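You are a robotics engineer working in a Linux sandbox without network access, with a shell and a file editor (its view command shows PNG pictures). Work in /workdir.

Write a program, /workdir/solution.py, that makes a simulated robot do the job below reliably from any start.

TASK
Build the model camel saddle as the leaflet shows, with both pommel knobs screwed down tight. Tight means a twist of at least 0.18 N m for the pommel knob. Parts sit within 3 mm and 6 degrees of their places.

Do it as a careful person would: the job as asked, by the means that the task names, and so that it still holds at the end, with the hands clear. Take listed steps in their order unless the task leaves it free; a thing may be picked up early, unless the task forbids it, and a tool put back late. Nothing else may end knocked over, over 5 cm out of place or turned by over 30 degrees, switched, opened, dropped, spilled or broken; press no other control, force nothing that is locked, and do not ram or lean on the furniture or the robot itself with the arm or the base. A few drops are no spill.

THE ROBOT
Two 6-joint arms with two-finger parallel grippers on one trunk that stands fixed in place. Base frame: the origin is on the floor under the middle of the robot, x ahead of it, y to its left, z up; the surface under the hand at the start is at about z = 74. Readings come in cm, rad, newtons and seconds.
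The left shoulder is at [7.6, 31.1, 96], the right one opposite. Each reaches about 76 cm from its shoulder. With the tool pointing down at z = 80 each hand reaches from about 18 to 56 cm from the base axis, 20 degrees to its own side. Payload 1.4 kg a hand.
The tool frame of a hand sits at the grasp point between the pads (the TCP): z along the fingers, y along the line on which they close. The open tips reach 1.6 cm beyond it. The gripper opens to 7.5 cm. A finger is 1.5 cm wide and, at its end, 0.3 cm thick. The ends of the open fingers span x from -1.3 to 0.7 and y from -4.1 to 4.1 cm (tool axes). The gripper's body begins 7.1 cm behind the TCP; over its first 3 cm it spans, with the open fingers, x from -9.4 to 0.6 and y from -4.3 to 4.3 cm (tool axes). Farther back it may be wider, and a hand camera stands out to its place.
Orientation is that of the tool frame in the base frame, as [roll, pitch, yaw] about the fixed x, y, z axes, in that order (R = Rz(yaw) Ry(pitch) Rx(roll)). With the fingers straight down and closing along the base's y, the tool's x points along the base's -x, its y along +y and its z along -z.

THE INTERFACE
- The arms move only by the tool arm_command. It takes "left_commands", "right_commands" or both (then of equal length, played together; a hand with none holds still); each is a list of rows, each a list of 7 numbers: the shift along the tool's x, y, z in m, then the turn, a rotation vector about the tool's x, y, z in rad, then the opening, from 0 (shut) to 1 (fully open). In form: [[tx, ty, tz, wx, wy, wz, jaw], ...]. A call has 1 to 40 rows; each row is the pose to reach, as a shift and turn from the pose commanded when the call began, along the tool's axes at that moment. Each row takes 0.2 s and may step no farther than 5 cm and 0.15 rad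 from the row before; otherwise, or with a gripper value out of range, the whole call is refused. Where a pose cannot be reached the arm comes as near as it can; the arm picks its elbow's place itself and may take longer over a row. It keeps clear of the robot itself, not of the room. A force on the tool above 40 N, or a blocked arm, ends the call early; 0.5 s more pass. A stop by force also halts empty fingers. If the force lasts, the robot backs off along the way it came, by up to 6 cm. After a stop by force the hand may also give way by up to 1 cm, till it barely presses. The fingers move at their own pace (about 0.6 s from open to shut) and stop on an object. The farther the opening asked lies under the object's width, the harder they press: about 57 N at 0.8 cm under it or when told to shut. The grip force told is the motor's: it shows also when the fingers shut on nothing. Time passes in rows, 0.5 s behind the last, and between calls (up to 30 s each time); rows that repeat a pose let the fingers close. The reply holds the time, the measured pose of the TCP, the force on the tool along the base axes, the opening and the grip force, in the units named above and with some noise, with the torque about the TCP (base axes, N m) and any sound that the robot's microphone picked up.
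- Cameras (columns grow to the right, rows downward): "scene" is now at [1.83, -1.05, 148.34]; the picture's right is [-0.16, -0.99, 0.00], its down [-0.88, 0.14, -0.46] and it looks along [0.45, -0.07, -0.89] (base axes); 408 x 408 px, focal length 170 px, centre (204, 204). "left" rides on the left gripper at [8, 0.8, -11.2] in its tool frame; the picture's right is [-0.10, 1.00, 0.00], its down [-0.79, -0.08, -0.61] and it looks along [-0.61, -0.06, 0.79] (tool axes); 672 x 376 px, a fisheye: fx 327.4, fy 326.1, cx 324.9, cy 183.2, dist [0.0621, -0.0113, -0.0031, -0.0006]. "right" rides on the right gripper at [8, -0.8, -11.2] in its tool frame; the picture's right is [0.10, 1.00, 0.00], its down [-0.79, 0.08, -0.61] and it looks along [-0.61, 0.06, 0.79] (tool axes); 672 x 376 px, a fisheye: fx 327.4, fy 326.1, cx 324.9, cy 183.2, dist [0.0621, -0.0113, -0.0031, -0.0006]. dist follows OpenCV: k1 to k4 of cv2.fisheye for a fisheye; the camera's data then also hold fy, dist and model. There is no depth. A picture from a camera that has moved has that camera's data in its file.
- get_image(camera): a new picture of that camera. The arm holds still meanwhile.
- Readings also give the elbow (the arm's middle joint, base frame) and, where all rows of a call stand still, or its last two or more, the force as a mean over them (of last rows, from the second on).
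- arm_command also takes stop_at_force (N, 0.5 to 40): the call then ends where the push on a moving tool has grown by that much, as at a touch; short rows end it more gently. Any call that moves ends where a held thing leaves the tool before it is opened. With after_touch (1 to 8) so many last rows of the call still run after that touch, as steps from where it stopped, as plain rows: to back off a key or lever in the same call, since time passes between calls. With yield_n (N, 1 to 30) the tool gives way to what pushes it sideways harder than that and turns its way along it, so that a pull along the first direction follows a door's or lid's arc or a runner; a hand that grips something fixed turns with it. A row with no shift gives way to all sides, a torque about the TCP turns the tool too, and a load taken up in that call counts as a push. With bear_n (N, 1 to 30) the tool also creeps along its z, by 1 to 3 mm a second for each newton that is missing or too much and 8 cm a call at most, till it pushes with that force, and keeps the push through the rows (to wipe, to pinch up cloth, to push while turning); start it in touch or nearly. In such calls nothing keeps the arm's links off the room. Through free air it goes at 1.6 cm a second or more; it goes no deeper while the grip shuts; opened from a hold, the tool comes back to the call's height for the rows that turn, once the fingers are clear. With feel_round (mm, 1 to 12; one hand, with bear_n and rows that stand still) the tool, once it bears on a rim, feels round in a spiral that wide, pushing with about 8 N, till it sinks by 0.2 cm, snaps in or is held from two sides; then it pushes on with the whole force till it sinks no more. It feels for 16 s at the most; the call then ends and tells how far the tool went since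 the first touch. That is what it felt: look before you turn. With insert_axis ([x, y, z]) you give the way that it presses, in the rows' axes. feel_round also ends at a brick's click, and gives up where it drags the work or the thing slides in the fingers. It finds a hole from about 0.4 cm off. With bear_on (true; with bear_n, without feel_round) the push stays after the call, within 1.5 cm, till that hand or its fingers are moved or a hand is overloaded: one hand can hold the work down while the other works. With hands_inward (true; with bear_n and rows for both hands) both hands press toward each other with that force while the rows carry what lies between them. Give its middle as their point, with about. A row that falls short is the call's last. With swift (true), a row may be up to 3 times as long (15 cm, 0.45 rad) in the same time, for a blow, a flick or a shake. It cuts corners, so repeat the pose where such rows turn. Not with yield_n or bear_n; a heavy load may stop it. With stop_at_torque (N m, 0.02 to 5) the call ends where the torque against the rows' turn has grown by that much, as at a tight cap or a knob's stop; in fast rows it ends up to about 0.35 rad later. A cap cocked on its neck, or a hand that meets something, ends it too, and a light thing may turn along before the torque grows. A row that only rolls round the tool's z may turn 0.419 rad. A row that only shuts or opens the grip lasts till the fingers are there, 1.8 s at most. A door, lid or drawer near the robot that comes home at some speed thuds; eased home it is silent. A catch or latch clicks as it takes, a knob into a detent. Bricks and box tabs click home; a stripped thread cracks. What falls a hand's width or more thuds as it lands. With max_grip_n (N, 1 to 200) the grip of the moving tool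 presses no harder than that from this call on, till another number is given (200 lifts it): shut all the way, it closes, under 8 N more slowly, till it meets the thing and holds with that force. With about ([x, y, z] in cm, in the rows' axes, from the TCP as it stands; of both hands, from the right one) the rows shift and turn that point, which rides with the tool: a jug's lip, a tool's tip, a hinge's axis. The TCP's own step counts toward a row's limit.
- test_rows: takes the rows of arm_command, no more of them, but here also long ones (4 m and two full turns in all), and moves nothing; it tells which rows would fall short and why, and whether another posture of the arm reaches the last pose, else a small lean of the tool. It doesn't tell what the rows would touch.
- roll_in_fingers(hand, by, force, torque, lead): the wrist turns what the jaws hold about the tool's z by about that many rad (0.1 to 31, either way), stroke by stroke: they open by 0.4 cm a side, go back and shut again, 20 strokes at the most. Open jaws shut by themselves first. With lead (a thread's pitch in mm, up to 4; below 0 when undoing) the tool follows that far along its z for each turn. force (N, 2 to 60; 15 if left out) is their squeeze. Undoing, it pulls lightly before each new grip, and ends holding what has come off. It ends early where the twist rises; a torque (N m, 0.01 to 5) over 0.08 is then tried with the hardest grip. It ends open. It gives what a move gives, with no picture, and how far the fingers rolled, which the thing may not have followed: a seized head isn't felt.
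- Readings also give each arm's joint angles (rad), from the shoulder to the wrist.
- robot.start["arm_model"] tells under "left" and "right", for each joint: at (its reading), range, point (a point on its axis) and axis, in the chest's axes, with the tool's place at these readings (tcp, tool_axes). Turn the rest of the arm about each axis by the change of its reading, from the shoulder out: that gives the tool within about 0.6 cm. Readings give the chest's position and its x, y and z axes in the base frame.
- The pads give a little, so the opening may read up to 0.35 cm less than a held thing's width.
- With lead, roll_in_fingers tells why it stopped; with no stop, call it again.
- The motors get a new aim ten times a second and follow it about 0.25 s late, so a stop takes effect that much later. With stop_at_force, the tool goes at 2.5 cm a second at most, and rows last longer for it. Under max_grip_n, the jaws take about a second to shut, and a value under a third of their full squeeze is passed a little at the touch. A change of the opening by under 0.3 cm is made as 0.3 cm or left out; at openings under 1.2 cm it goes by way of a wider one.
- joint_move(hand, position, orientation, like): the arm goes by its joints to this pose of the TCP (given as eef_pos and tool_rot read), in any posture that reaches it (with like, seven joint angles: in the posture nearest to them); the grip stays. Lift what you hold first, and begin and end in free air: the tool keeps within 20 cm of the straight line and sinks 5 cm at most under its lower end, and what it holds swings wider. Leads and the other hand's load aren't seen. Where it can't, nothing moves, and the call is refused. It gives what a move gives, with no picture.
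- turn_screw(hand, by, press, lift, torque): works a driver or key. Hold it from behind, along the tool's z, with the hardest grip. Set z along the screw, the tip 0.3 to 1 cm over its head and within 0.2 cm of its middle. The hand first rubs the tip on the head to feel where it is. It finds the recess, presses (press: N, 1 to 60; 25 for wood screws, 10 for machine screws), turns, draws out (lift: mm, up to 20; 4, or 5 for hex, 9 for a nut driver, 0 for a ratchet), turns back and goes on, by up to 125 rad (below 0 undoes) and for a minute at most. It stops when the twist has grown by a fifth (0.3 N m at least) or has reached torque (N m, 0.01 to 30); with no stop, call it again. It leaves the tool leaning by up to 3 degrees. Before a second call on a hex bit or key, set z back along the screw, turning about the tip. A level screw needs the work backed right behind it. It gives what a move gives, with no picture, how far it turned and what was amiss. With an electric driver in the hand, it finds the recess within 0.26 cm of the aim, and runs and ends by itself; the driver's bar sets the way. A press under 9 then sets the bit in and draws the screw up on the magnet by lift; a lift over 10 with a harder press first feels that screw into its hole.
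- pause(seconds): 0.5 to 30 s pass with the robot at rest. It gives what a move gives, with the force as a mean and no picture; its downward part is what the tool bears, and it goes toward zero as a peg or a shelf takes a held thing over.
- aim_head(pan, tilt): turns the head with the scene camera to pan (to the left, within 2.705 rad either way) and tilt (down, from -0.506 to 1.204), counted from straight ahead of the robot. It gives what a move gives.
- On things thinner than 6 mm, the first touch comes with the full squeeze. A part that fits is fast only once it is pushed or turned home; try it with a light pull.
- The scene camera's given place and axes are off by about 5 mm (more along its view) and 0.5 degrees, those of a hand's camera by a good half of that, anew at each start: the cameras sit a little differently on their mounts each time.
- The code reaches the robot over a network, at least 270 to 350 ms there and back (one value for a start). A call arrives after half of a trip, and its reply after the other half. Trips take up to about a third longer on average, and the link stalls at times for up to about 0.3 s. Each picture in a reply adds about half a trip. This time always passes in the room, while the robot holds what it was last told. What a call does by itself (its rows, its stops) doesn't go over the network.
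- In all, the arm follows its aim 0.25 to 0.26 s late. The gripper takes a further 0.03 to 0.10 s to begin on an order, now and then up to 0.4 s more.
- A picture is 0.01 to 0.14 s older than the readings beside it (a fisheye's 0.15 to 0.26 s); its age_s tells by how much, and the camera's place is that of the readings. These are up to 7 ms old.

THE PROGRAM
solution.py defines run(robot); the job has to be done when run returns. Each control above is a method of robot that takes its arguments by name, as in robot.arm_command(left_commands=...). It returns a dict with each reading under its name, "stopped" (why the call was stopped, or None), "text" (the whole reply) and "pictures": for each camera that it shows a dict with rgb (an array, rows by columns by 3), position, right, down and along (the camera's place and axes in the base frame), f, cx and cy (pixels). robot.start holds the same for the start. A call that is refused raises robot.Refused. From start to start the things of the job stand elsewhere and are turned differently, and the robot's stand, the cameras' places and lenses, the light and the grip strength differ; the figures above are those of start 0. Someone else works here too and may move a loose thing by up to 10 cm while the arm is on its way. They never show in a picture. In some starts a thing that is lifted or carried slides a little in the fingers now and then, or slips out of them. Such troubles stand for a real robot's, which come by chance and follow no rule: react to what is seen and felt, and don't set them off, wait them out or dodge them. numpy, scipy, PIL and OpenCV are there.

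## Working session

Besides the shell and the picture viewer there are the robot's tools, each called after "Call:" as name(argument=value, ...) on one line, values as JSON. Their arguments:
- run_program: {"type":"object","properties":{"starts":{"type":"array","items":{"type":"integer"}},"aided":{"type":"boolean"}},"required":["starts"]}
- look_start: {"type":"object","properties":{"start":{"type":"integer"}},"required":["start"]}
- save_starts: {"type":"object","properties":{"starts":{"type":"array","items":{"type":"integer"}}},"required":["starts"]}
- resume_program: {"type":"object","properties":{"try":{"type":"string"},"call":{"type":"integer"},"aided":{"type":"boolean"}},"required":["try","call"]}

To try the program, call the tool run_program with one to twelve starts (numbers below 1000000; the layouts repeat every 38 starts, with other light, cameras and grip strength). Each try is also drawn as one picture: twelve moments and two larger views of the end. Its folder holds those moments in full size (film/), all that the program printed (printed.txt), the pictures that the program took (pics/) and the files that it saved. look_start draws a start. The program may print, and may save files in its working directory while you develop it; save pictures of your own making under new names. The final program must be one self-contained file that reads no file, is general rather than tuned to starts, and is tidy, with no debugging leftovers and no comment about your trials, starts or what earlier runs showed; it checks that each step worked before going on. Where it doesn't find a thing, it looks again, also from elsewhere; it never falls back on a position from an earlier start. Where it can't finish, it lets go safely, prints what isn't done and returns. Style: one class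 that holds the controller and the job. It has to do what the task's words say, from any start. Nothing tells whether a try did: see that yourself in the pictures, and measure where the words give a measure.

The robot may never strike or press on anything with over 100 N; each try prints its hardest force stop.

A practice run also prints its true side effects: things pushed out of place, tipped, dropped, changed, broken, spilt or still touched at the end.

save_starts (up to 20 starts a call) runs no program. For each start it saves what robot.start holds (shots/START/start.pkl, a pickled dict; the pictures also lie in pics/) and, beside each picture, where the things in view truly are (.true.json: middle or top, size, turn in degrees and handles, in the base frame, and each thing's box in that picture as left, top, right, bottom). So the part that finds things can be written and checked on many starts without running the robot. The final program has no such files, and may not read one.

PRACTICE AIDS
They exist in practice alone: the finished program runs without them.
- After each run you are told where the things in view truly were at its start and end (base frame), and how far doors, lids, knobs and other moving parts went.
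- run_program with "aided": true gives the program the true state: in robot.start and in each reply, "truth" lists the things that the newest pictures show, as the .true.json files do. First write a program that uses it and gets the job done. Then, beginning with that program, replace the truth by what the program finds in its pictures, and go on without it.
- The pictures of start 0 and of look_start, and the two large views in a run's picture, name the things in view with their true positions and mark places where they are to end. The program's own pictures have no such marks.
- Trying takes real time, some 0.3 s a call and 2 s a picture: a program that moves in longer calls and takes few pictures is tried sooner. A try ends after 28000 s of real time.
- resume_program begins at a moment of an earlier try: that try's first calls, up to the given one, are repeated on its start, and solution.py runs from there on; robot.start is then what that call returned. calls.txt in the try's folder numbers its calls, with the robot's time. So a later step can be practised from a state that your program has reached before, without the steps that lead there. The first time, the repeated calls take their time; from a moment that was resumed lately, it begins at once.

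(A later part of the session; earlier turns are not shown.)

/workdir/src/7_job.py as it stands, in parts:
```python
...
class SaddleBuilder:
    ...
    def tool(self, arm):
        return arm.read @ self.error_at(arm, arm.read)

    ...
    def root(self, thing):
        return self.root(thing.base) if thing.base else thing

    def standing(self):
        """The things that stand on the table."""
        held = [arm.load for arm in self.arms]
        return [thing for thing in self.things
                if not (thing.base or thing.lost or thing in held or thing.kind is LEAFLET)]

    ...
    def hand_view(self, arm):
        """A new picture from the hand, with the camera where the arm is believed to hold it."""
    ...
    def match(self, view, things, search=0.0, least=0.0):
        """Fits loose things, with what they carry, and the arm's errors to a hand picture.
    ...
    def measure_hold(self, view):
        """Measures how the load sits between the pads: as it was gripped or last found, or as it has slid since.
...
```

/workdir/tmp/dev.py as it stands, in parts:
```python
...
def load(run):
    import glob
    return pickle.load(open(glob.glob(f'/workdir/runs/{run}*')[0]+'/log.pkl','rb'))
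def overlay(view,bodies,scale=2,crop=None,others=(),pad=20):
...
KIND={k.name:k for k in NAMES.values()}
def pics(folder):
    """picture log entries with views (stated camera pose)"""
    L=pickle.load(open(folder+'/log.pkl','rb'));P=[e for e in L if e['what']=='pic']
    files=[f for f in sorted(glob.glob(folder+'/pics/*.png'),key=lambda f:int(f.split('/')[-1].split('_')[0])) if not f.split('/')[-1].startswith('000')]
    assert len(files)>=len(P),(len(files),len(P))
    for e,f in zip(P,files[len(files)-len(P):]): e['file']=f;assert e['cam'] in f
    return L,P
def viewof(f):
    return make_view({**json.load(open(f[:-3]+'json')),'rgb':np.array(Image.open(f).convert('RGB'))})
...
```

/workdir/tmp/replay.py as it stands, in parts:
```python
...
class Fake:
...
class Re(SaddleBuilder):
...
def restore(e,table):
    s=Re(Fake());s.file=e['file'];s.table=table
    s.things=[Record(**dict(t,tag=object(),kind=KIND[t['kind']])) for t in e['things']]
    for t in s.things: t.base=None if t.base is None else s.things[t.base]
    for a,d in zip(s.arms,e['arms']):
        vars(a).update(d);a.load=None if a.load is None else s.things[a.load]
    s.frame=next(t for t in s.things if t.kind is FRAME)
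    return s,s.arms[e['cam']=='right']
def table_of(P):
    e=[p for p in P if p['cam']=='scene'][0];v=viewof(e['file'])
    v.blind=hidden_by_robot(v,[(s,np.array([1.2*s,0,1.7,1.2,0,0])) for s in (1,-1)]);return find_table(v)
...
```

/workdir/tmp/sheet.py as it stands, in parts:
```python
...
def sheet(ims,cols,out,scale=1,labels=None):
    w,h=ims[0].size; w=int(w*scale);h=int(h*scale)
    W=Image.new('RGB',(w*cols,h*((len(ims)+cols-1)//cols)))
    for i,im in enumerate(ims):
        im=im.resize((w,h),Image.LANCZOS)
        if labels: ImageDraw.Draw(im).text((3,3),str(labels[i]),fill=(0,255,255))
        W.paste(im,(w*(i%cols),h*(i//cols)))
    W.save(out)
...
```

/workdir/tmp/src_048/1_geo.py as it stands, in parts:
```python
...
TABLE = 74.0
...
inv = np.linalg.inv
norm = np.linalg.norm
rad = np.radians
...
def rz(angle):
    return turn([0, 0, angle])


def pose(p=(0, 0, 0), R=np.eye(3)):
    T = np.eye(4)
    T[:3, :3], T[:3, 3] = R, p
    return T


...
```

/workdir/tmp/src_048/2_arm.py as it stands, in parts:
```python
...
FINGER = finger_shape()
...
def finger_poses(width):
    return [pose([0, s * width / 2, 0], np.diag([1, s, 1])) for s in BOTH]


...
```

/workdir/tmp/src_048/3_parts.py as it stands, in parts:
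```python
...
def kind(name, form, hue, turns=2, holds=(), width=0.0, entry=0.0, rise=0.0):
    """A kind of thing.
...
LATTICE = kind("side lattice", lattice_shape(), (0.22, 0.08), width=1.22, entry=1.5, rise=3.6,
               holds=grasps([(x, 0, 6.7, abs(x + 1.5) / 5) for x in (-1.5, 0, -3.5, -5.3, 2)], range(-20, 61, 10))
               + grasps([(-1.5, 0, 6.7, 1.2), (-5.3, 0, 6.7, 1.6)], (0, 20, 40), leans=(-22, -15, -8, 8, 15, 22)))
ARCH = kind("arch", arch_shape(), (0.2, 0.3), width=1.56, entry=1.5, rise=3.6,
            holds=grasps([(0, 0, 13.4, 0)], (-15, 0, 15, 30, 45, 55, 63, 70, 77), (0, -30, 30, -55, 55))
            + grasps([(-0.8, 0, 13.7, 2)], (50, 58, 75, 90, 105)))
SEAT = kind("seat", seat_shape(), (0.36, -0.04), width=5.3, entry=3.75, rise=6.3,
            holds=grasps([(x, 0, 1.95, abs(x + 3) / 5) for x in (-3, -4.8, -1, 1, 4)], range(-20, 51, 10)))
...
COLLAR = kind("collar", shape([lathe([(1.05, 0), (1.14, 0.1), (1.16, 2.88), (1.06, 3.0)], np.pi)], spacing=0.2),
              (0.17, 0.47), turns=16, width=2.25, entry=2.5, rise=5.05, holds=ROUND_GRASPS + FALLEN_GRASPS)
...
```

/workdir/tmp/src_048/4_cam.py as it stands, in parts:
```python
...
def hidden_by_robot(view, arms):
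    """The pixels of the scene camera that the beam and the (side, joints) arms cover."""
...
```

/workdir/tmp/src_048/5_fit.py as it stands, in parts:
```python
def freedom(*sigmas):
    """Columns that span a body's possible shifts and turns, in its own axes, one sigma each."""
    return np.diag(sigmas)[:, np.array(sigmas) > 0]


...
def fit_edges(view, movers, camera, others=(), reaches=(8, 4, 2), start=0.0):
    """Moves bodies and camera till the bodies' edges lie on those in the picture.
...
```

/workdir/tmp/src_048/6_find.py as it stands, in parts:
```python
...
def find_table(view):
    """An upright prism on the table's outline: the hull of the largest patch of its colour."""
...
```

View /workdir/tmp/raw1.png

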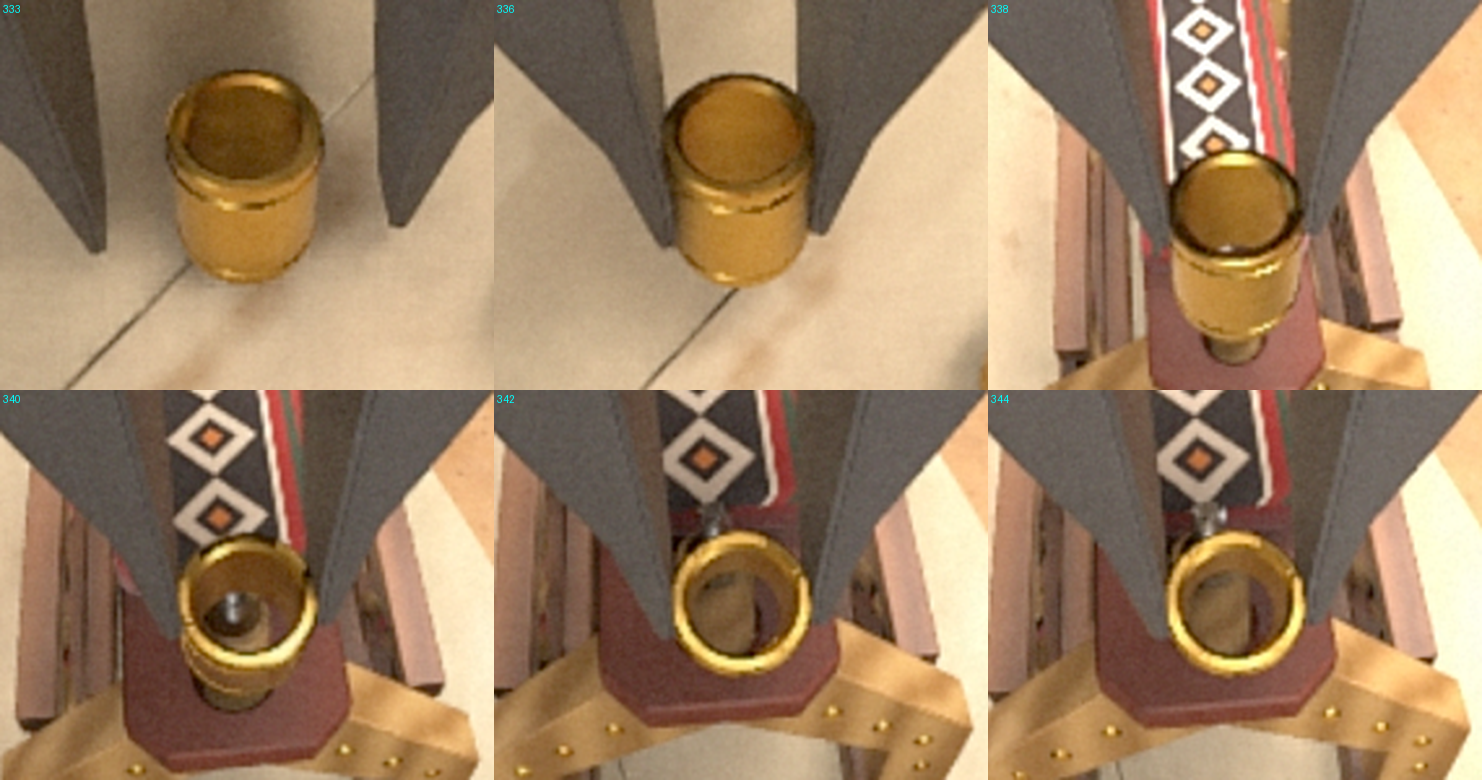

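View /workdir/tmp/raw.png

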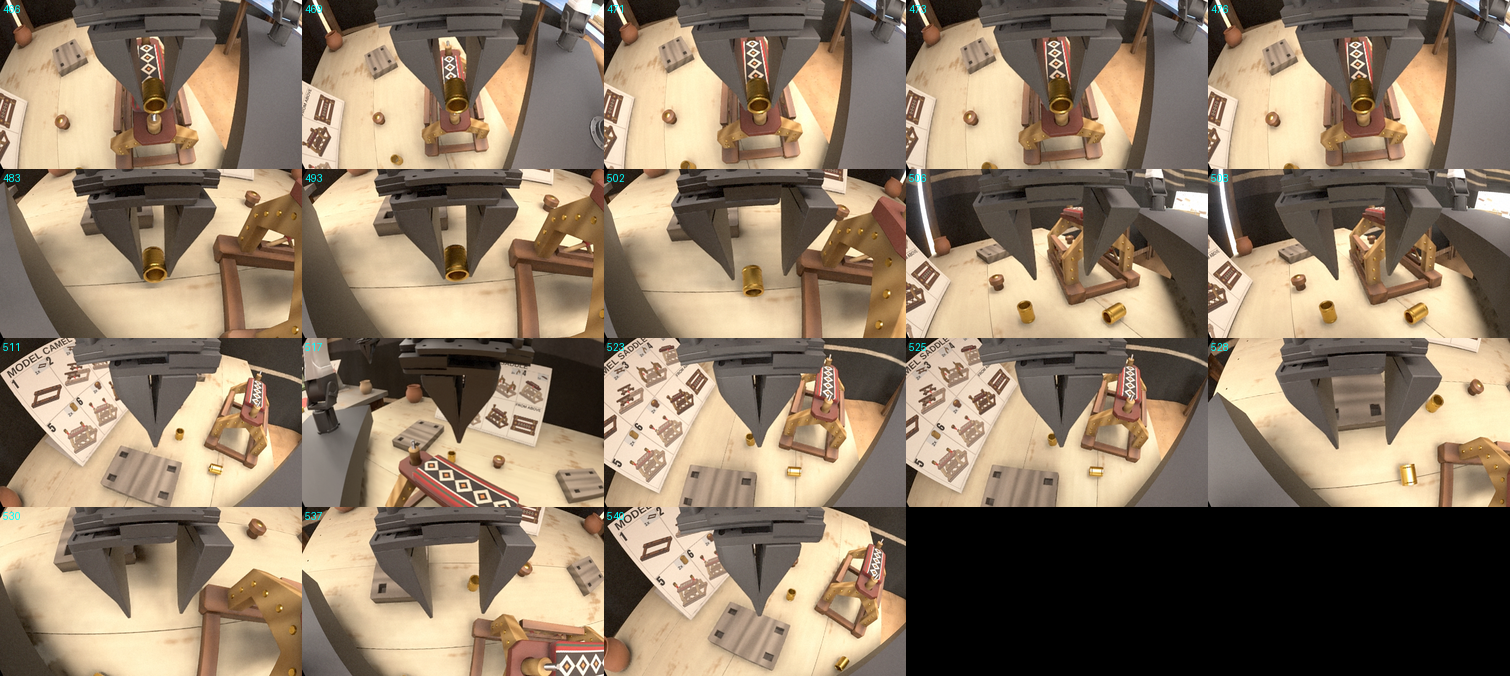

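```bash
cd /workdir && cat src/5_fit.py; cat tmp/replay.py; ls runs/049_start697/pics | grep png | sort -n | head -12 | tr '\n' ' '; sed -n 585,637p src/7_job.py
```

```text
def freedom(*sigmas):
    """Columns that span a body's possible shifts and turns, in its own axes, one sigma each."""
    return np.diag(sigmas)[:, np.array(sigmas) > 0]


def adjoint(T):
    """Carries a small shift and turn from the axes of T to the axes that T is given in."""
    R, p = T[:3, :3], T[:3, 3]
    return np.block([[R, np.cross(p, R.T).T], [np.zeros((3, 3)), R]])


def fit_edges(view, movers, camera, others=(), reaches=(8, 4, 2), start=0.0):
    """Moves bodies and camera till the bodies' edges lie on those in the picture.

    A mover is (shape, pose, span). A span, like `camera`, turns the common state (one sigma a unit)
    into a shift and turn in the body's own axes. Returns the state, its covariance, the poses,
    and for each mover the amount of edge in view and the amount found, by direction.
    """
    spans = [mover[2] for mover in movers] + [camera]
    origins = [mover[1] for mover in movers] + [view.T]
    state = np.zeros(camera.shape[1]) + start
    view = Record(**vars(view))

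    def placed():
        return [T @ twist(span @ state) for T, span in zip(origins, spans)]

    for reach in reaches:
        *poses, view.T = placed()
        bodies = [(mover[0], T) for mover, T in zip(movers, poses)]
        found = {}
        for i, (form, T) in enumerate(bodies):
            edges = visible_edges(view, form, T, bodies[:i] + bodies[i + 1:] + list(others))
            if len(edges.P):
                found[i] = (edges, *edge_candidates(view, edges, reach))
        for width in np.geomspace(reach * 0.6, max(reach * 0.25, 0.7), 4):
            *poses, view.T = placed()
            H, g = np.eye(len(state)), -state
            hits, amounts = np.zeros((2, len(movers), 2, 2))
            for i, (edges, place, strength) in found.items():
                to_camera = inv(view.T) @ poses[i]
                X = apply(to_camera, edges.P)
                pixels = project(view, X)
                slope = ((project(view, X + 0.01 * np.eye(3)[:, None]) - pixels) * edges.normal).sum(-1).T * 100
                miss = place - ((pixels - edges.pixels) * edges.normal).sum(1, keepdims=True)
                belief = strength * np.exp(-0.5 * (miss / width) ** 2)
                weight = belief / (belief.sum(1, keepdims=True) + 0.15) * edges.weight[:, None] / (2 * width) ** 2
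                own = slope @ to_camera[:3, :3]
                J = np.c_[own, np.cross(edges.P, own)] @ spans[i] - np.c_[slope, np.cross(X, slope)] @ camera
                H += J.T @ (J * weight.sum(1, keepdims=True))
                g = g + J.T @ (weight * miss).sum(1)
                facing = edges.normal * np.sqrt(edges.weight)[:, None]
                amounts[i] = facing.T @ facing
                miss /= np.maximum(0.06 * view.focal[0] / norm(X, axis=1, keepdims=True), 1)
                hits[i] = facing.T @ (facing * (strength * np.exp(-0.5 * miss ** 2)).max(1, keepdims=True))
            state += np.linalg.solve(H, g)
    *poses, eye = placed()
    return Record(state=state, spread=inv(H), cost=state @ state, poses=poses, camera=eye, hits=hits, amounts=amounts,
                  **vars(tally(hits, amounts)))


def tally(hits, amounts):
    """The amount of edge in view and the share of it that was found, in all and in the worst direction."""
    hits, amounts = hits.sum(0), amounts.sum(0) + 1e-6 * np.eye(2)
    return Record(amount=amounts.trace(), share=hits.trace() / amounts.trace(),
                  worst=np.linalg.eigvals(inv(amounts) @ hits).real.min())


def grade_of(fit):
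    return fit.share + fit.worst - fit.cost / 120


def fit_one(view, form, T, span, others=(), reaches=(8, 4, 2)):
    """Fits one body while the camera stays."""
    return fit_edges(view, [(form, T, span)], 0 * span, others, reaches)


def scan_edges(view, bodies, shifts, blur, others=()):
    """For each shift of the bodies, how well their outline runs along steps of brightness in the picture."""
    seen = [visible_edges(view, *body, bodies[:i] + bodies[i + 1:] + list(others), most=60)
            for i, body in enumerate(bodies)]
    points = np.vstack([apply(T, edges.P) for (_, T), edges in zip(bodies, seen)])
    normal, sign, weight = (np.concatenate([getattr(edges, name) for edges in seen])
                            for name in ("normal", "sign", "weight"))
    if not weight.any():
        return np.zeros(len(shifts))
    grey = cv2.GaussianBlur(np.log(view.colours @ GREY + 25), (0, 0), blur)
    slopes = np.dstack(np.gradient(grey)[::-1]) * 2.5 * np.hypot(blur, 0.8)
    pixels = project(view, apply(inv(view.T), points + shifts[:, None]))
    step = (lookup(slopes, pixels) * normal).sum(-1)
    step = np.where(sign > 0, step, 0.6 * np.abs(step))
    return np.where(usable(view, pixels), step / (np.abs(step) + 0.25), 0.15) @ weight / weight.sum()


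def search_edges(view, bodies, main, span, turns=(0.0,), others=(), keep=3):
    """The likeliest motions of the bodies within a shift of `span` and the turns about the main one."""
    middle = bodies[main][1][:3, 3]
    per_pixel = norm(view.T[:3, 3] - middle) / view.focal[0]
    step = max(span / 10, 1.2 * per_pixel)
    line = np.arange(-int(span / step), int(span / step) + 1) * step
    shifts = np.array(list(product(line, line))) @ axes_across(UP + unit(view.T[:3, 3] - middle))
    spins = [pose(middle, rz(angle)) @ pose(-middle) for angle in turns]
    blur = 0.6 * step / per_pixel
    scores = np.array([scan_edges(view, [(form, spin @ T) for form, T in bodies], shifts, blur, others)
                       for spin in spins])
    best = []
    for _ in range(keep):
        i, j = np.unravel_index(scores.argmax(), scores.shape)
        best.append(pose(shifts[j]) @ spins[i])
        scores[max(i - 1, 0):i + 2, norm(shifts - shifts[j], axis=1) < 2.5 * step] = -np.inf
    return best


def state_for(view, mover, camera, motion):
    """The smallest state that shows the mover as if it had made the motion."""
    _, T, span = mover
    relative = span - adjoint(inv(T) @ view.T) @ camera
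    across = axes_across(apply(inv(T), view.T[:3, 3]))
    rows = np.block([[across, np.zeros((2, 3))], [np.zeros(3), T[2, :3]]])
    return np.linalg.pinv(rows @ relative) @ rows @ untwist(inv(T) @ motion @ T)
exec(open('/workdir/tmp/dev.py').read())
import copy
START=pickle.load(open('/workdir/shots/0/start.pkl','rb'))
class Fake:
    class Refused(Exception): pass
    start=START
class Re(SaddleBuilder):
    def picture(s,c): return viewof(s.file)
def restore(e,table):
    s=Re(Fake());s.file=e['file'];s.table=table
    s.things=[Record(**dict(t,tag=object(),kind=KIND[t['kind']])) for t in e['things']]
    for t in s.things: t.base=None if t.base is None else s.things[t.base]
    for a,d in zip(s.arms,e['arms']):
        vars(a).update(d);a.load=None if a.load is None else s.things[a.load]
    s.frame=next(t for t in s.things if t.kind is FRAME)
    return s,s.arms[e['cam']=='right']
def table_of(P):
    e=[p for p in P if p['cam']=='scene'][0];v=viewof(e['file'])
    v.blind=hidden_by_robot(v,[(s,np.array([1.2*s,0,1.7,1.2,0,0])) for s in (1,-1)]);return find_table(v)
def cases(folders,every=1):
    for d in folders:
        L,P=pics(d);tab=table_of(P);M={e['n'] for e in L if e['what']=='match'}
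        for e in [e for e in P if e['n'] in M and e['cam']!='scene'][::every]: yield d,e,tab,L
def target(s,arm):
    tool=s.tool(arm)[:3,3]
    return min(s.standing(),key=lambda t:min(norm(apply(p.T,p.kind.form.cloud)-tool,axis=1).min() for p in s.group(t)))
def main(folders,out,every):
    R=[];rng=np.random.default_rng(0)
    for d,e,tab,L in cases(folders,every):
        for neg in (0,1):
            s,arm=restore(e,tab)
            if not s.standing(): continue
            t=target(s,arm);T0=t.T;v=s.hand_view(arm);C=v.T;t0=time.time()
            near=norm((t.T-s.tool(arm))[:2,3])<12
            if neg:
                if not near or t.kind is FRAME and len(s.group(t))>1: continue
                s.shift(t,pose(rz(rng.uniform(0,7))@[rng.uniform(4,9),0,0])@t.T@pose(R=rz(rng.normal(0,.2))))
            s.match(v,s.standing(),*ARGS)
            if t.seen is False: t.doubt=1.;s.match(v,[t],*ARGS)
            R.append(dict(d=d,n=e['n'],neg=neg,near=near,kind=t.kind.name+str(len(s.group(t))),seen=t.seen,share=t.found.share,worst=t.found.worst,amount=t.found.amount,
                          moved=norm((t.T-T0)[:3,3]),cam=six(inv(C)@v.T),time=time.time()-t0,others=[(o.kind.name,o.found.share,o.found.worst,o.seen) for o in s.standing() if o is not t and o.seen is not None]))
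    pickle.dump(R,open(out,'wb'))
ARGS=(2.5,) if 'search' in SaddleBuilder.match.__code__.co_varnames[:5] else ()
if __name__=='__main__':
    F=sorted(glob.glob('runs/'+sys.argv[1]));main(F,sys.argv[2],int(sys.argv[3]))
000_left.png 000_right.png 000_scene.png 005_scene.png 010_left.png 012_left.png 016_left.png 025_right.png 028_right.png 031_right.png 035_right.png 042_left.png                         best = Record(cost=cost + second, arm=arm, thing=thing, take=takes[j], hold=gives[j],
                                      target=target @ gives[k] @ inv(gives[j]))
        return best

    def routes(self, start, goal, count):
        """Corner lists from start to goal: the straight way, then ever longer detours, mostly upward."""
        routes = []
        for size in np.linspace(0.1, 1, count):
            corners = [end + size * (self.random.normal(0, 0.22, 6) + [0, -0.6 * self.random.random(), 0, 0, 0, 0])
                       for end in (start, goal)]
            if self.random.random() < 0.4:
                corners = [np.mean(corners, 0)]
            routes.append([start, *np.clip(corners, LOWEST + [0.1, 0.1, 0.5, 0.1, 0.1, 0.1], HIGHEST - 0.1), goal])
        routes.sort(key=lambda route: norm(np.diff(route, axis=0) * [2, 2, 2, 1, 1, 0.5], axis=1).sum())
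        return [[start, goal]] + routes

    def room(self, arm, joints, hand, cloud, enough):
        """The tool's place at these readings, and the arm's distance from the cloud."""
        links, R = links_of(arm.side, joints)
        read = pose(links[2] + R @ HAND, R)
        tool = read @ self.error_at(arm, read)
        return tool[:3, 3], clearance(links, tool, hand, cloud, enough)

    def room_now(self, arm):
        return self.room(arm, self.joints(arm), self.hand(arm), self.cloud([arm.load]), 5)[1]

    def travel(self, arm, goal):
        """Takes the arm to the joint angles by a way that keeps clear of everything known."""
        other = self.arms[arm.side > 0]
        start, hand = self.joints(arm), self.hand(arm)
        cloud = np.vstack([self.cloud([arm.load]), arm_cloud(other.side, self.joints(other), self.hand(other))])
        ends = [self.room(arm, joints, hand, cloud, 5) for joints in (start, goal)]
        if ends[1][1] < 0 or slack(goal) < 0:
            raise RuntimeError("the hand's goal is blocked or out of reach")

        def free(joints, margin):
            place, room = self.room(arm, joints, hand, cloud, margin)
            return room >= min(margin, *(least - 0.2 + 0.05 * margin * norm(place - end) for end, least in ends))

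        for margin, count in ((5, 100), (2.5, 100), (1.2, 600)):
            for corners in self.routes(start, goal, count):
                if all(free(joints, margin) for joints in corners[1:-1]):
                    samples = self.random.permutation(joint_path(arm.side, corners, 1.5, 0.1))
                    if all(free(joints, margin) for joints in samples):
                        return self.send(arm, joint_path(arm.side, corners, 3, 0.1) + [goal, goal])
        raise RuntimeError("there is no free way for the arm")

    def parked(self, arm):
        return norm(self.joints(arm) - PARKED * [arm.side, 1, 1, 1, 1, 1]) < 0.2

    def park(self, arm):
        if not self.parked(arm):
            self.travel(arm, PARKED * [arm.side, 1, 1, 1, 1, 1])
```

```bash
cd /workdir && cat > tmp/r697.py <<'EOF'
__name__='x'
exec(open('tmp/replay.py').read())
def mount_of(d,files,side):
    s=Re(Fake());arm=s.arms[side=='right'];mount,span=arm.mount,freedom(0.2,0.2,0.37,0.004,0.004,0.004)
    for f,(width,searches) in zip(files,((7.49,(12,24,40)),(4.5,(8,)))):
        view=viewof(f'{d}/pics/{f}_{side}.png');view.T=mount
        fingers=[(FINGER,T,0*span) for T in finger_poses(width)]
        fit=max((fit_edges(view,fingers,span,reaches=(r,r//2,4,2)) for r in searches),key=grade_of)
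        mount,span=fit.camera,span@np.linalg.cholesky(fit.spread)
    return arm.mount,mount
d='runs/049_start697';M0,M=mount_of(d,('010','012'),'left')
def state697():
    s=Re(Fake());arm=s.arms[0];arm.mount=M;arm.width=2.2;arm.jaw=0
    arm.load=next(t for t in s.things if t.kind is COLLAR);arm.load.lost=0.
    v=viewof(f'{d}/pics/333_left.png');read=v.T@inv(M0)
    arm.hold=arm.taken=arm.gripped=inv(COLLAR.gives[0,0]);arm.grade=1.6;arm.lean=0
    return s,arm,read
def at(s,arm,n):
    s.file=f'{d}/pics/{n}_left.png';v=viewof(s.file);arm.read=v.T@inv(M0);return s.hand_view(arm)
if sys.argv[0].endswith('r697.py'):
    s,arm,read=state697();print(np.degrees(np.arccos(-read[2,2])));ims=[]
    for n in (336,338,340,342,344,347):
        v=at(s,arm,n);s.measure_hold(v);f=s.last_fit
        print(n,arm.read[:3,3],f'{f.share:.2f} {f.worst:.2f} {f.amount:.0f} {f.cost:.0f}',six(inv(arm.gripped)@arm.hold),arm.grade)
        ims.append(overlay(v,[(COLLAR.form,s.tool(arm)@arm.hold)],3,(400,400)))
    sheet(ims,3,'tmp/raw.png')
EOF
python3 tmp/r697.py
```

```text
3.2492592421497557
336 [41.3  27.46 79.59] 0.91 0.88 26 0 [-0.   -0.    0.04 -0.    0.   -0.  ] 1.7921062844322282
338 [ 28.05  13.73 101.33] 0.42 0.35 25 1 [ 0.02 -0.02  0.06 -0.03 -0.    0.  ] 0.7676847209281764
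340 [28.87 11.64 95.33] 0.64 0.63 23 2 [ 0.23 -0.01  0.42 -0.   -0.   -0.  ] 1.2634002154721888
342 [28.9  11.29 93.94] 0.58 0.52 23 0 [ 0.2  -0.01  0.4  -0.01 -0.   -0.  ] 1.0964435817319431
344 [28.93 11.31 93.88] 0.59 0.51 23 1 [ 0.21 -0.    0.37 -0.01 -0.    0.  ] 1.093480940846849
347 [28.85 11.49 93.73] 0.52 0.51 23 2 [ 0.2  -0.02  0.31  0.    0.   -0.01] 1.0134965216486418
```

View /workdir/tmp/raw.png

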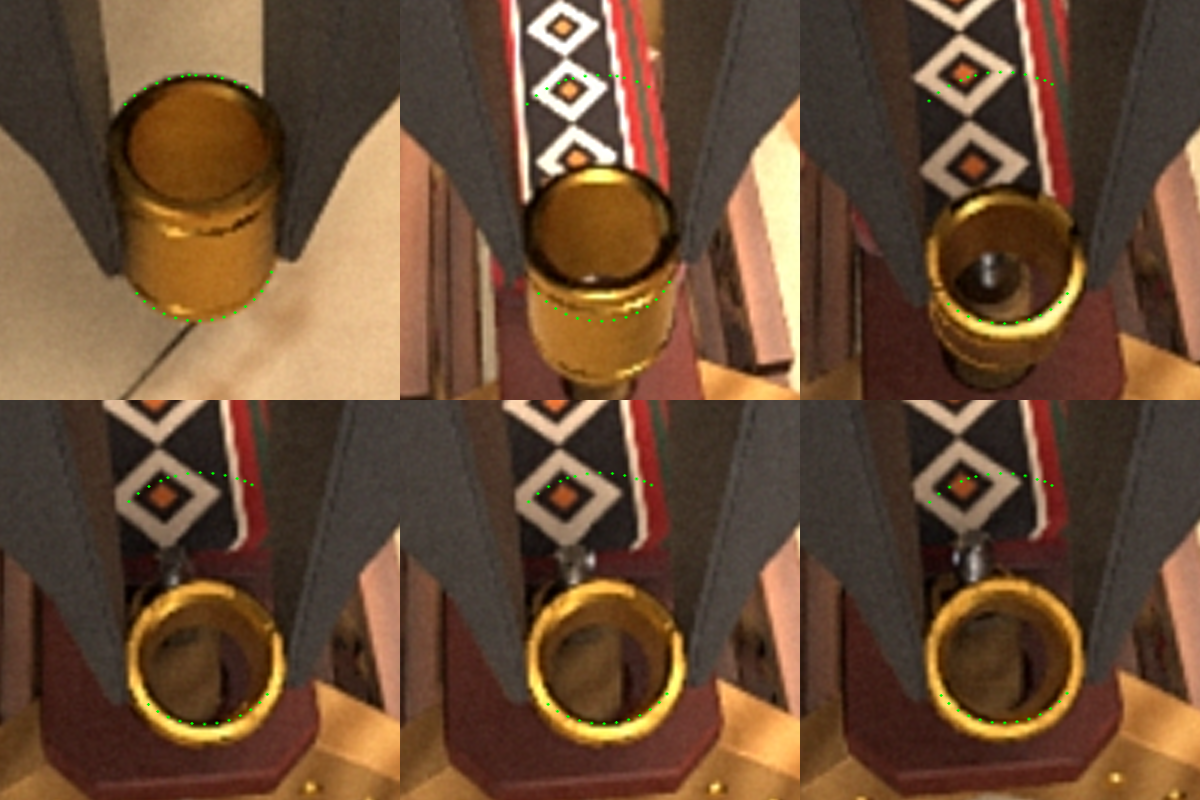

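```bash
cd /workdir && sed -n '/^def visible_edges/,$p' src/4_cam.py; sed -n '/^def make_view/,/^def project/p' src/4_cam.py; sed -n '1,138p' src/6_find.py
```

```text
def visible_edges(view, form, T, others=(), most=500):
    """The edge points of a shape that the view shows.

    The normals point away from the shape or onto a top face; `sign` is 1 where that side has to be the brighter one.
    """
    eye = view.T[:3, 3]
    to_eye = unit(apply(inv(T), eye) - form.P)
    f1, f2 = (form.N1 * to_eye).sum(1), (form.N2 * to_eye).sum(1)
    outline = (f1 > 0) != (f2 > 0)
    index = np.flatnonzero(outline | (form.kind > 0) & (f1 > 0.08) & (f2 > 0.08) | (form.kind == 2) & (f1 > 0.08))
    to_camera = inv(view.T) @ T
    pixels = project(view, apply(to_camera, form.P[index]))
    index = index[usable(view, pixels)]
    index = index[np.linspace(0, len(index), min(len(index), 2 * most), endpoint=False).astype(int)]
    out = unit(np.cross(form.along[index], to_eye[index]))
    out *= np.sign((out * (form.N1[index] + form.N2[index])).sum(1, keepdims=True) + 1e-9)
    N1, N2 = form.N1[index], form.N2[index]
    lit = (form.kind[index] == 2) | ~outline[index] & (np.maximum(N1[:, 2], N2[:, 2]) > 0.9)
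    out[lit] = -np.where(N1[:, 2:] > 0.9, N2, N1)[lit]
    bodies = [(form, T), *others]
    lifted = form.P[index] + 0.03 * unit(N1 + N2) + 0.03 * out * outline[index, None]
    hit = first_hit(eye, apply(T, lifted), bodies)
    seen = hit > 0.998
    index, out, lit, hit = index[seen], out[seen], lit[seen], hit[seen]
    P = form.P[index]
    sign = (lit | outline[index] & np.isinf(hit) & form.dark & over_table(view, apply(T, P))).astype(float)
    pixels = project(view, apply(to_camera, P))
    step = (project(view, apply(to_camera, P + 0.01 * form.along[index])) - pixels) * 100
    normal = unit(step[:, ::-1] * [1, -1])
    side = ((project(view, apply(to_camera, P + 0.01 * out)) - pixels) * normal).sum(1, keepdims=True)
    weight = np.clip(norm(step, axis=1) * form.length[index] / 4, 0, 1)
    weight *= np.where(sign > 0, 1.0, np.where(outline[index], 0.6, 0.4))
    return Record(index=index, P=P, pixels=pixels, normal=normal * np.sign(side + 1e-12), sign=sign, weight=weight)


def edge_candidates(view, edges, reach):
    """Up to four steps of colour along each edge point's normal: their offsets and strengths (0 to 1)."""
    offsets = np.arange(-reach - 1.5, reach + 2)
    across = edges.normal[:, None, None] * offsets[None, :, None, None]
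    along = (edges.normal[:, ::-1] * [1, -1])[:, None, None] * np.array([-1.5, 0, 1.5])[None, None, :, None]
    profile = lookup(view.colours, edges.pixels[:, None, None] + across + along).mean(2)
    change = np.diff(profile, axis=1)
    steep = norm(change, axis=2)
    steep *= (edges.sign[:, None] == 0) | (change @ GREY > 0)
    levels = np.log(profile + 25)
    contrast = norm(levels[:, 3:] - levels[:, :-3], axis=2) / np.sqrt(3)
    left, mid, right = steep[:, :-2], steep[:, 1:-1], steep[:, 2:]
    peak = np.where((mid >= left) & (mid > right), contrast, 0)
    place = offsets[1:-2] + 0.5 + 0.5 * (right - left) / np.maximum(2 * mid - left - right, 1e-6)
    best = np.argsort(-peak, axis=1)[:, :4]
    place, peak = np.take_along_axis(place, best, 1), np.take_along_axis(peak, best, 1)
    place[peak == 0] = 0
    peak *= usable(view, edges.pixels[:, None] + edges.normal[:, None] * place[..., None])
    return place, peak ** 2 / (peak ** 2 + 0.12 ** 2)


def covered(view, pieces, margin):
    """The pixels that show one of the (solid, pose in the camera's axes) or lie within the margin of one."""
    mask = np.zeros(view.rgb.shape[:2], np.uint8)
    for piece, T in pieces:
        points = apply(T, np.vstack([np.linspace(a, b, 6) for a, b, *_ in piece.edges]))
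        points = points[points[:, 2] > 0.5]
        if len(points):
            cv2.fillConvexPoly(mask, cv2.convexHull(np.int32(project(view, points) + 0.5)), 1)
    return cv2.dilate(mask, np.ones((2 * margin + 1,) * 2, np.uint8)) > 0


def hidden_by_hand(view, mount, width):
    """The pixels of a hand camera that the fingers and the palm cover."""
    back = inv(mount)
    pieces = [(piece, back @ T) for piece in FINGER.solids for T in finger_poses(width)]
    pieces += [(box([-4, 0, -7.9], [11.2, width + 3.6, 1.4]), back), (box([-4, 0, -9.2], [10, 7, 2.8]), back)]
    return covered(view, pieces, 3)


def hidden_by_robot(view, arms):
    """The pixels of the scene camera that the beam and the (side, joints) arms cover."""
    pieces = [(piece, np.eye(4)) for piece in BEAM.solids]
    for side, joints in arms:
        spine = np.vstack([shoulder_of(side), links_of(side, joints)[0]])
        pieces += [(rod(a, b, 5), np.eye(4)) for a, b in zip(spine, spine[1:])]
        pieces += [(piece, tool_of(side, joints)) for piece in HAND_BODY + FINGER.solids]
    return covered(view, [(piece, inv(view.T) @ T) for piece, T in pieces], 2)
def make_view(picture):
    """A picture with its lens and its stated camera pose."""
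    axes = np.array([picture["right"], picture["down"], picture["along"]], float).T
    rgb = np.ascontiguousarray(picture["rgb"])
    focal = np.array([picture["f"], picture.get("fy", picture["f"])], float)
    bend = np.array(picture["dist"], float) if picture.get("model") == "fisheye" else None
    return Record(rgb=rgb, colours=rgb.astype(np.float32), focal=focal, bend=bend,
                  centre=np.array([picture["cx"], picture["cy"]], float), size=np.array(rgb.shape[1::-1]),
                  T=pose(picture["position"], Rotation.from_matrix(axes).as_matrix()), blind=None, table=None)


def bent(angle, k):
    a2 = angle * angle
    return angle * (1 + a2 * (k[0] + a2 * (k[1] + a2 * (k[2] + a2 * k[3]))))


def project(view, points):
# ---------------------------------------------------------------- finding things


def table_grid(step, xs=(14, 100), ys=(-80, 80)):
    return np.stack(np.meshgrid(np.arange(*xs, step), np.arange(*ys, step), TABLE), -1).reshape(-1, 3)


def pixels_of(view, points):
    return project(view, apply(inv(view.T), points))


def in_picture(view, points, margin, distance):
    """Which of the points lie within the distance and show in the picture, with a margin in cm round them."""
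    around = points[:, None] + margin * np.vstack([np.eye(3), -np.eye(3)])
    return usable(view, pixels_of(view, around)).all(1) & (norm(points - view.T[:3, 3], axis=1) < distance)


def table_colour(view):
    pixels = pixels_of(view, table_grid(1, (22, 66), (-44, 44)))
    samples = np.vstack([lookup(view.colours, pixels[usable(view, pixels)]), view.colours[::60, ::60].reshape(-1, 3)])
    brightness = samples.sum(1)
    return np.median(samples[brightness >= np.percentile(brightness, 55)], 0)


def surroundings(view):
    """The picture without its small dark things."""
    return cv2.morphologyEx(cv2.GaussianBlur(view.colours, (0, 0), 2), cv2.MORPH_CLOSE, np.ones((71, 71), np.uint8))


def tint_of(view, ground):
    """How dark, how red and how yellow each pixel is beside the colour of the ground."""
    red, green, blue = np.moveaxis(np.log((view.colours + 12) / (ground + 12)), -1, 0).astype(np.float32)
    return -blue, red - green, green - blue


def likeness(tint, hue):
    """How much each pixel looks like a thing of that hue, from 0 to 1."""
    dark, red, yellow = tint
    if hue is None:
        return np.clip((0.5 - dark) * 5, 0, 1) * np.clip(-yellow * 15 - 0.3, 0, 1)
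    depth = np.maximum(dark, 0.4)
    miss = np.hypot(red / depth - hue[0], yellow / depth - hue[1]) / 0.12
    return np.clip((dark - 0.25) * 4, 0, 1) * (0.25 + 0.75 * np.exp(-0.5 * miss ** 2))


def find_table(view):
    """An upright prism on the table's outline: the hull of the largest patch of its colour."""
    points = table_grid(1, (5, 125), (-90, 90))
    pixels = pixels_of(view, points)
    dark, red, yellow = lookup(np.dstack(tint_of(view, table_colour(view))), pixels).T
    glare = lookup(view.colours, pixels)[:, 1] > 240
    plain = usable(view, pixels) & (dark < 0.75) & (red < 0.26) & (red + yellow < 0.35) & ((yellow > -0.08) | glare)
    plain = cv2.morphologyEx(np.uint8(plain).reshape(180, 120), cv2.MORPH_OPEN, np.ones((3, 3), np.uint8))
    patches = cv2.connectedComponents(plain)[1].ravel()
    if not patches.any():
        raise RuntimeError("the table is not in view")
    top = points[patches == np.bincount(patches)[1:].argmax() + 1]
    return solid(np.vstack([top - 99 * UP, top + 99 * UP]))


def spots_on(table, step):
    """Places on the table where a thing may stand, also those in front that the robot hides from its head."""
    spots = table_grid(step)
    return spots[np.maximum(depth_in(table, spots), depth_in(table, spots + [6, 0, 0])) > 2]


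def colour_test(view, parts, others):
    """A function that tells, for shifts of a pose of the (kind, local pose) parts, how well the picture's colours fit.

    It returns the likeness within the parts' outline and the likeness just outside it.
    """
    tint = tint_of(view, surroundings(view) if parts[0][0].round else table_colour(view))
    known = covered(view, [(piece, inv(view.T) @ T) for form, T in others if form is not BEAM_SHADE
                           for piece in form.solids], 1)
    known |= ~usable(view, np.indices(view.size).T, 0)
    maps, samples = [], []
    for sort, local in parts:
        cloud = sort.form.cloud[sort.form.cloud[:, 2] > 0.9]
        maps.append(cv2.GaussianBlur(np.where(known, 0.2, likeness(tint, sort.hue)).astype(np.float32), (0, 0), 0.7))
        samples.append(apply(local, cloud[np.linspace(0, len(cloud) - 1, 100 // (len(parts) + 1)).astype(int)]))
    corners = np.vstack([apply(local, sort.form.hull.corners) for sort, local in parts])
    corners = corners[np.unique((corners @ unit(box([0, 0, 0], [2, 2, 2], 1).corners + 0.01).T).argmax(0))]
    directions = ring(1, 0, sides=12)[:, :2]
    anything = np.max(maps, 0)

    def test(T, shifts):
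        inside = np.mean([lookup(image, pixels_of(view, apply(T, points) + shifts[:, None])).mean(1)
                          for image, points in zip(maps, samples)], 0)
        pixels = pixels_of(view, apply(T, corners) + shifts[:, None])
        margin = 1 + 0.8 * view.focal[0] / norm(T[:3, 3] + shifts - view.T[:3, 3], axis=1)
        rim = np.take_along_axis(pixels, (pixels @ directions.T).argmax(1)[..., None], 1)
        rim += margin[:, None, None] * directions
        rim = np.hstack([rim + share * (np.roll(rim, 1, 1) - rim) for share in (0.25, 0.75)])
        return inside, lookup(anything, rim).mean(1)

    return test


def find(view, parts, spots, others):
    """The best pose of the (kind, local pose) parts on one of the spots, and its grade; 0 if there is none.

    Colours propose poses; each is then fitted to the picture's edges and has to stand that test.
    """
    main, rest = parts[0]
    spots = spots[usable(view, pixels_of(view, spots + 1.5 * UP), -30)]
    spots = spots[first_hit(view.T[:3, 3], spots + [4, 0, 1.5], [(BEAM_SHADE, np.eye(4))]) > 1]
    if not len(spots):
        return None, 0.0
    test = colour_test(view, parts, others)
    even = main not in (LEAFLET, KNOB, *FLAT) and norm(sum(local[:2, 3] for _, local in parts)) < 2
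    period = np.pi if even else 2 * np.pi
    step = rad(30 if main.round else 10)
    angles = np.zeros(1) if on_end(main, rest) else np.arange(0, period - 0.01, step)
    scores = np.array([np.subtract(*test(pose(R=rz(angle)), spots)) for angle in angles])
    if main is LEAFLET:
        scores[np.stack([np.sin(angles), -np.cos(angles)], 1) @ unit(view.T[:2, 3] - spots[:, :2]).T < 0.5] = 0
    span = freedom(1, 1, *np.multiply([0.8, 0.12, 0.12], main in FLAT), 0 if on_end(main, rest) else 0.57 * step)
    best, best_grade = None, 0.0
    for _ in range(12):
        i, j = np.unravel_index(scores.argmax(), scores.shape)
        if scores[i, j] < 0.15:
            break
        scores[np.ix_(np.abs(wrap(angles - angles[i], period)) < 1.1 * step, norm(spots - spots[j], axis=1) < 2)] = 0
        T = pose(spots[j], rz(angles[i]))
        if main.round:
            shifts = table_grid(0.2, (-1.4, 1.5), (-1.4, 1.5)) * [1, 1, 0]
            T = pose(shifts[scan_edges(view, [(main.form, T @ rest)], shifts, 1.0, others).argmax()]) @ T
        reach = int(np.clip((0.4 if main.round else 1.5) * view.focal[0] / norm(view.T[:3, 3] - spots[j]), 4, 16))
        movers = [(sort.form, T @ local, adjoint(inv(local)) @ span) for sort, local in parts]
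        fit = fit_edges(view, movers, 0 * span, others, (reach, reach * 2 // 3, 3, 2))
        T = T @ twist(span @ fit.state)
        match = np.subtract(*test(T, np.zeros((1, 3))))[0]
        grade = fit.share + fit.worst + match
        alone = all(norm((T - other)[:3, 3]) > 3.2 for _, other in others)
        enough = fit.amount > (8 if main.round else 15)
        if alone and enough and fit.share > 0.5 and fit.worst > 0.4 and match > 0.22 and grade > best_grade:
            best, best_grade = T, grade
    return best, best_grade
```

```bash
cd /workdir && cat > tmp/rset.py <<'EOF'
# test set of held round parts: (label, builder state maker)
__name__='x'
import sys; argv=sys.argv; sys.argv=['x']
exec(open('tmp/r697.py').read()); sys.argv=argv
def full697():
    s,arm,read=state697();F=s.frame;F.T=pose([33.2,2.6,TABLE],rz(rad(-59)));F.lost=0.
    for k in (LATTICE,ARCH,SEAT):
        for t,sl in zip([t for t in s.things if t.kind is k],k.slots): t.base,t.local,t.T,t.lost=F,sl,F.T@sl,0.
    v=viewof(d+'/pics/005_scene.png');v.blind=hidden_by_robot(v,[(q,np.array([1.2*q,0,1.7,1.2,0,0])) for q in (1,-1)]);s.table=find_table(v)
    return s,arm
if argv[0].endswith('rset.py'):
    s,arm=full697();ims=[];OUT=[]
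    for n in (336,338,340):
        v=at(s,arm,n)
        if n>336: s.match(v,s.standing(),6);s.match(v,s.standing(),2);print(s.frame.found.share)
        if n==338: OUT.append(dict(tag='049_697',n=n,file=s.file,T=v.T,mount=arm.mount,width=2.2,table=s.table,tool=s.tool(arm),gripped=arm.gripped,hold=arm.gripped@pose([0,0,-1.9]),kind='collar',others=[(t.kind.name,t.T) for t in s.things if t is not arm.load and not s.root(t).lost],grade=1.75,true=None))
        s.measure_hold(v);f=s.last_fit
        print(n,arm.read[:3,3],f'{f.share:.2f} {f.worst:.2f} {f.amount:.0f} {f.cost:.0f}',six(inv(arm.gripped)@arm.hold),arm.grade)
    for D in sorted(glob.glob('runs/03[3-9]_*')+glob.glob('runs/04[0-8]_*')):
        try: L,P=pics(D);tab=table_of(P)
        except Exception: continue
        files={p['n']:p for p in P};cnt={}
        for e in L:
            if e['what']!='hold' or e['n'] not in files: continue
            i=int(files[e['n']]['cam']=='right');a=e['arms'][i]
            if a['load'] is None: continue
            k=KIND[e['things'][a['load']]['kind']]
            if not k.round or a['width']<k.width-.6: continue
            s,arm=restore(dict(e,file=files[e['n']]['file'],cam=files[e['n']]['cam']),tab)
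            key=(a['load'],a.get('gripped',np.zeros(1)).tobytes());c=cnt.setdefault(key,[0,a.get('gripped',a['taken'])]);c[0]+=1
            G=c[1];sl=norm((a['hold']-G)[:3,3])
            if c[0]>4 and sl<.7: continue
            OUT.append(dict(tag=D[5:8]+'_'+D[-3:],n=e['n'],file=s.file,T=e['cam'],mount=arm.mount,width=arm.width,table=tab,tool=s.tool(arm),gripped=G,hold=a['hold'],kind=k.name,others=[(t.kind.name,t.T) for t in s.things if t is not arm.load and not s.root(t).lost],grade=1.7,idx=c[0]))
    pickle.dump(OUT,open('tmp/rset.pkl','wb'));print(len(OUT),sum(norm((o['hold']-o['gripped'])[:3,3])>.7 for o in OUT))
EOF
sed -i "s/^__name__='x'$/__name0=__name__;__name__='x'/; s/^exec(open('tmp\/replay.py').read())$/exec(open('tmp\/replay.py').read().split('ARGS=(2.5')[0].replace('XX','XX'))/" tmp/r697.py; sed -i "/^__name0/d" tmp/r697.py; sed -i "/^__name__='x'/d" tmp/rset.py; time python3 tmp/rset.py
```

```text
336 [41.3  27.46 79.59] 0.91 0.88 26 0 [-0.   -0.    0.04 -0.    0.   -0.  ] 1.7921062844322282
0.7372835994124448
338 [ 28.05  13.73 101.33] 0.83 0.80 22 8 [-0.3   0.01 -1.52  0.01  0.   -0.  ] 1.5613914473003223
0.6932260429046501
340 [28.87 11.64 95.33] 0.43 0.38 21 1 [-0.27 -0.01 -1.45 -0.03  0.    0.01] 0.7993362154036048
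1220 44
real	0m9.987s
user	0m9.468s
sys	0m0.535s
```

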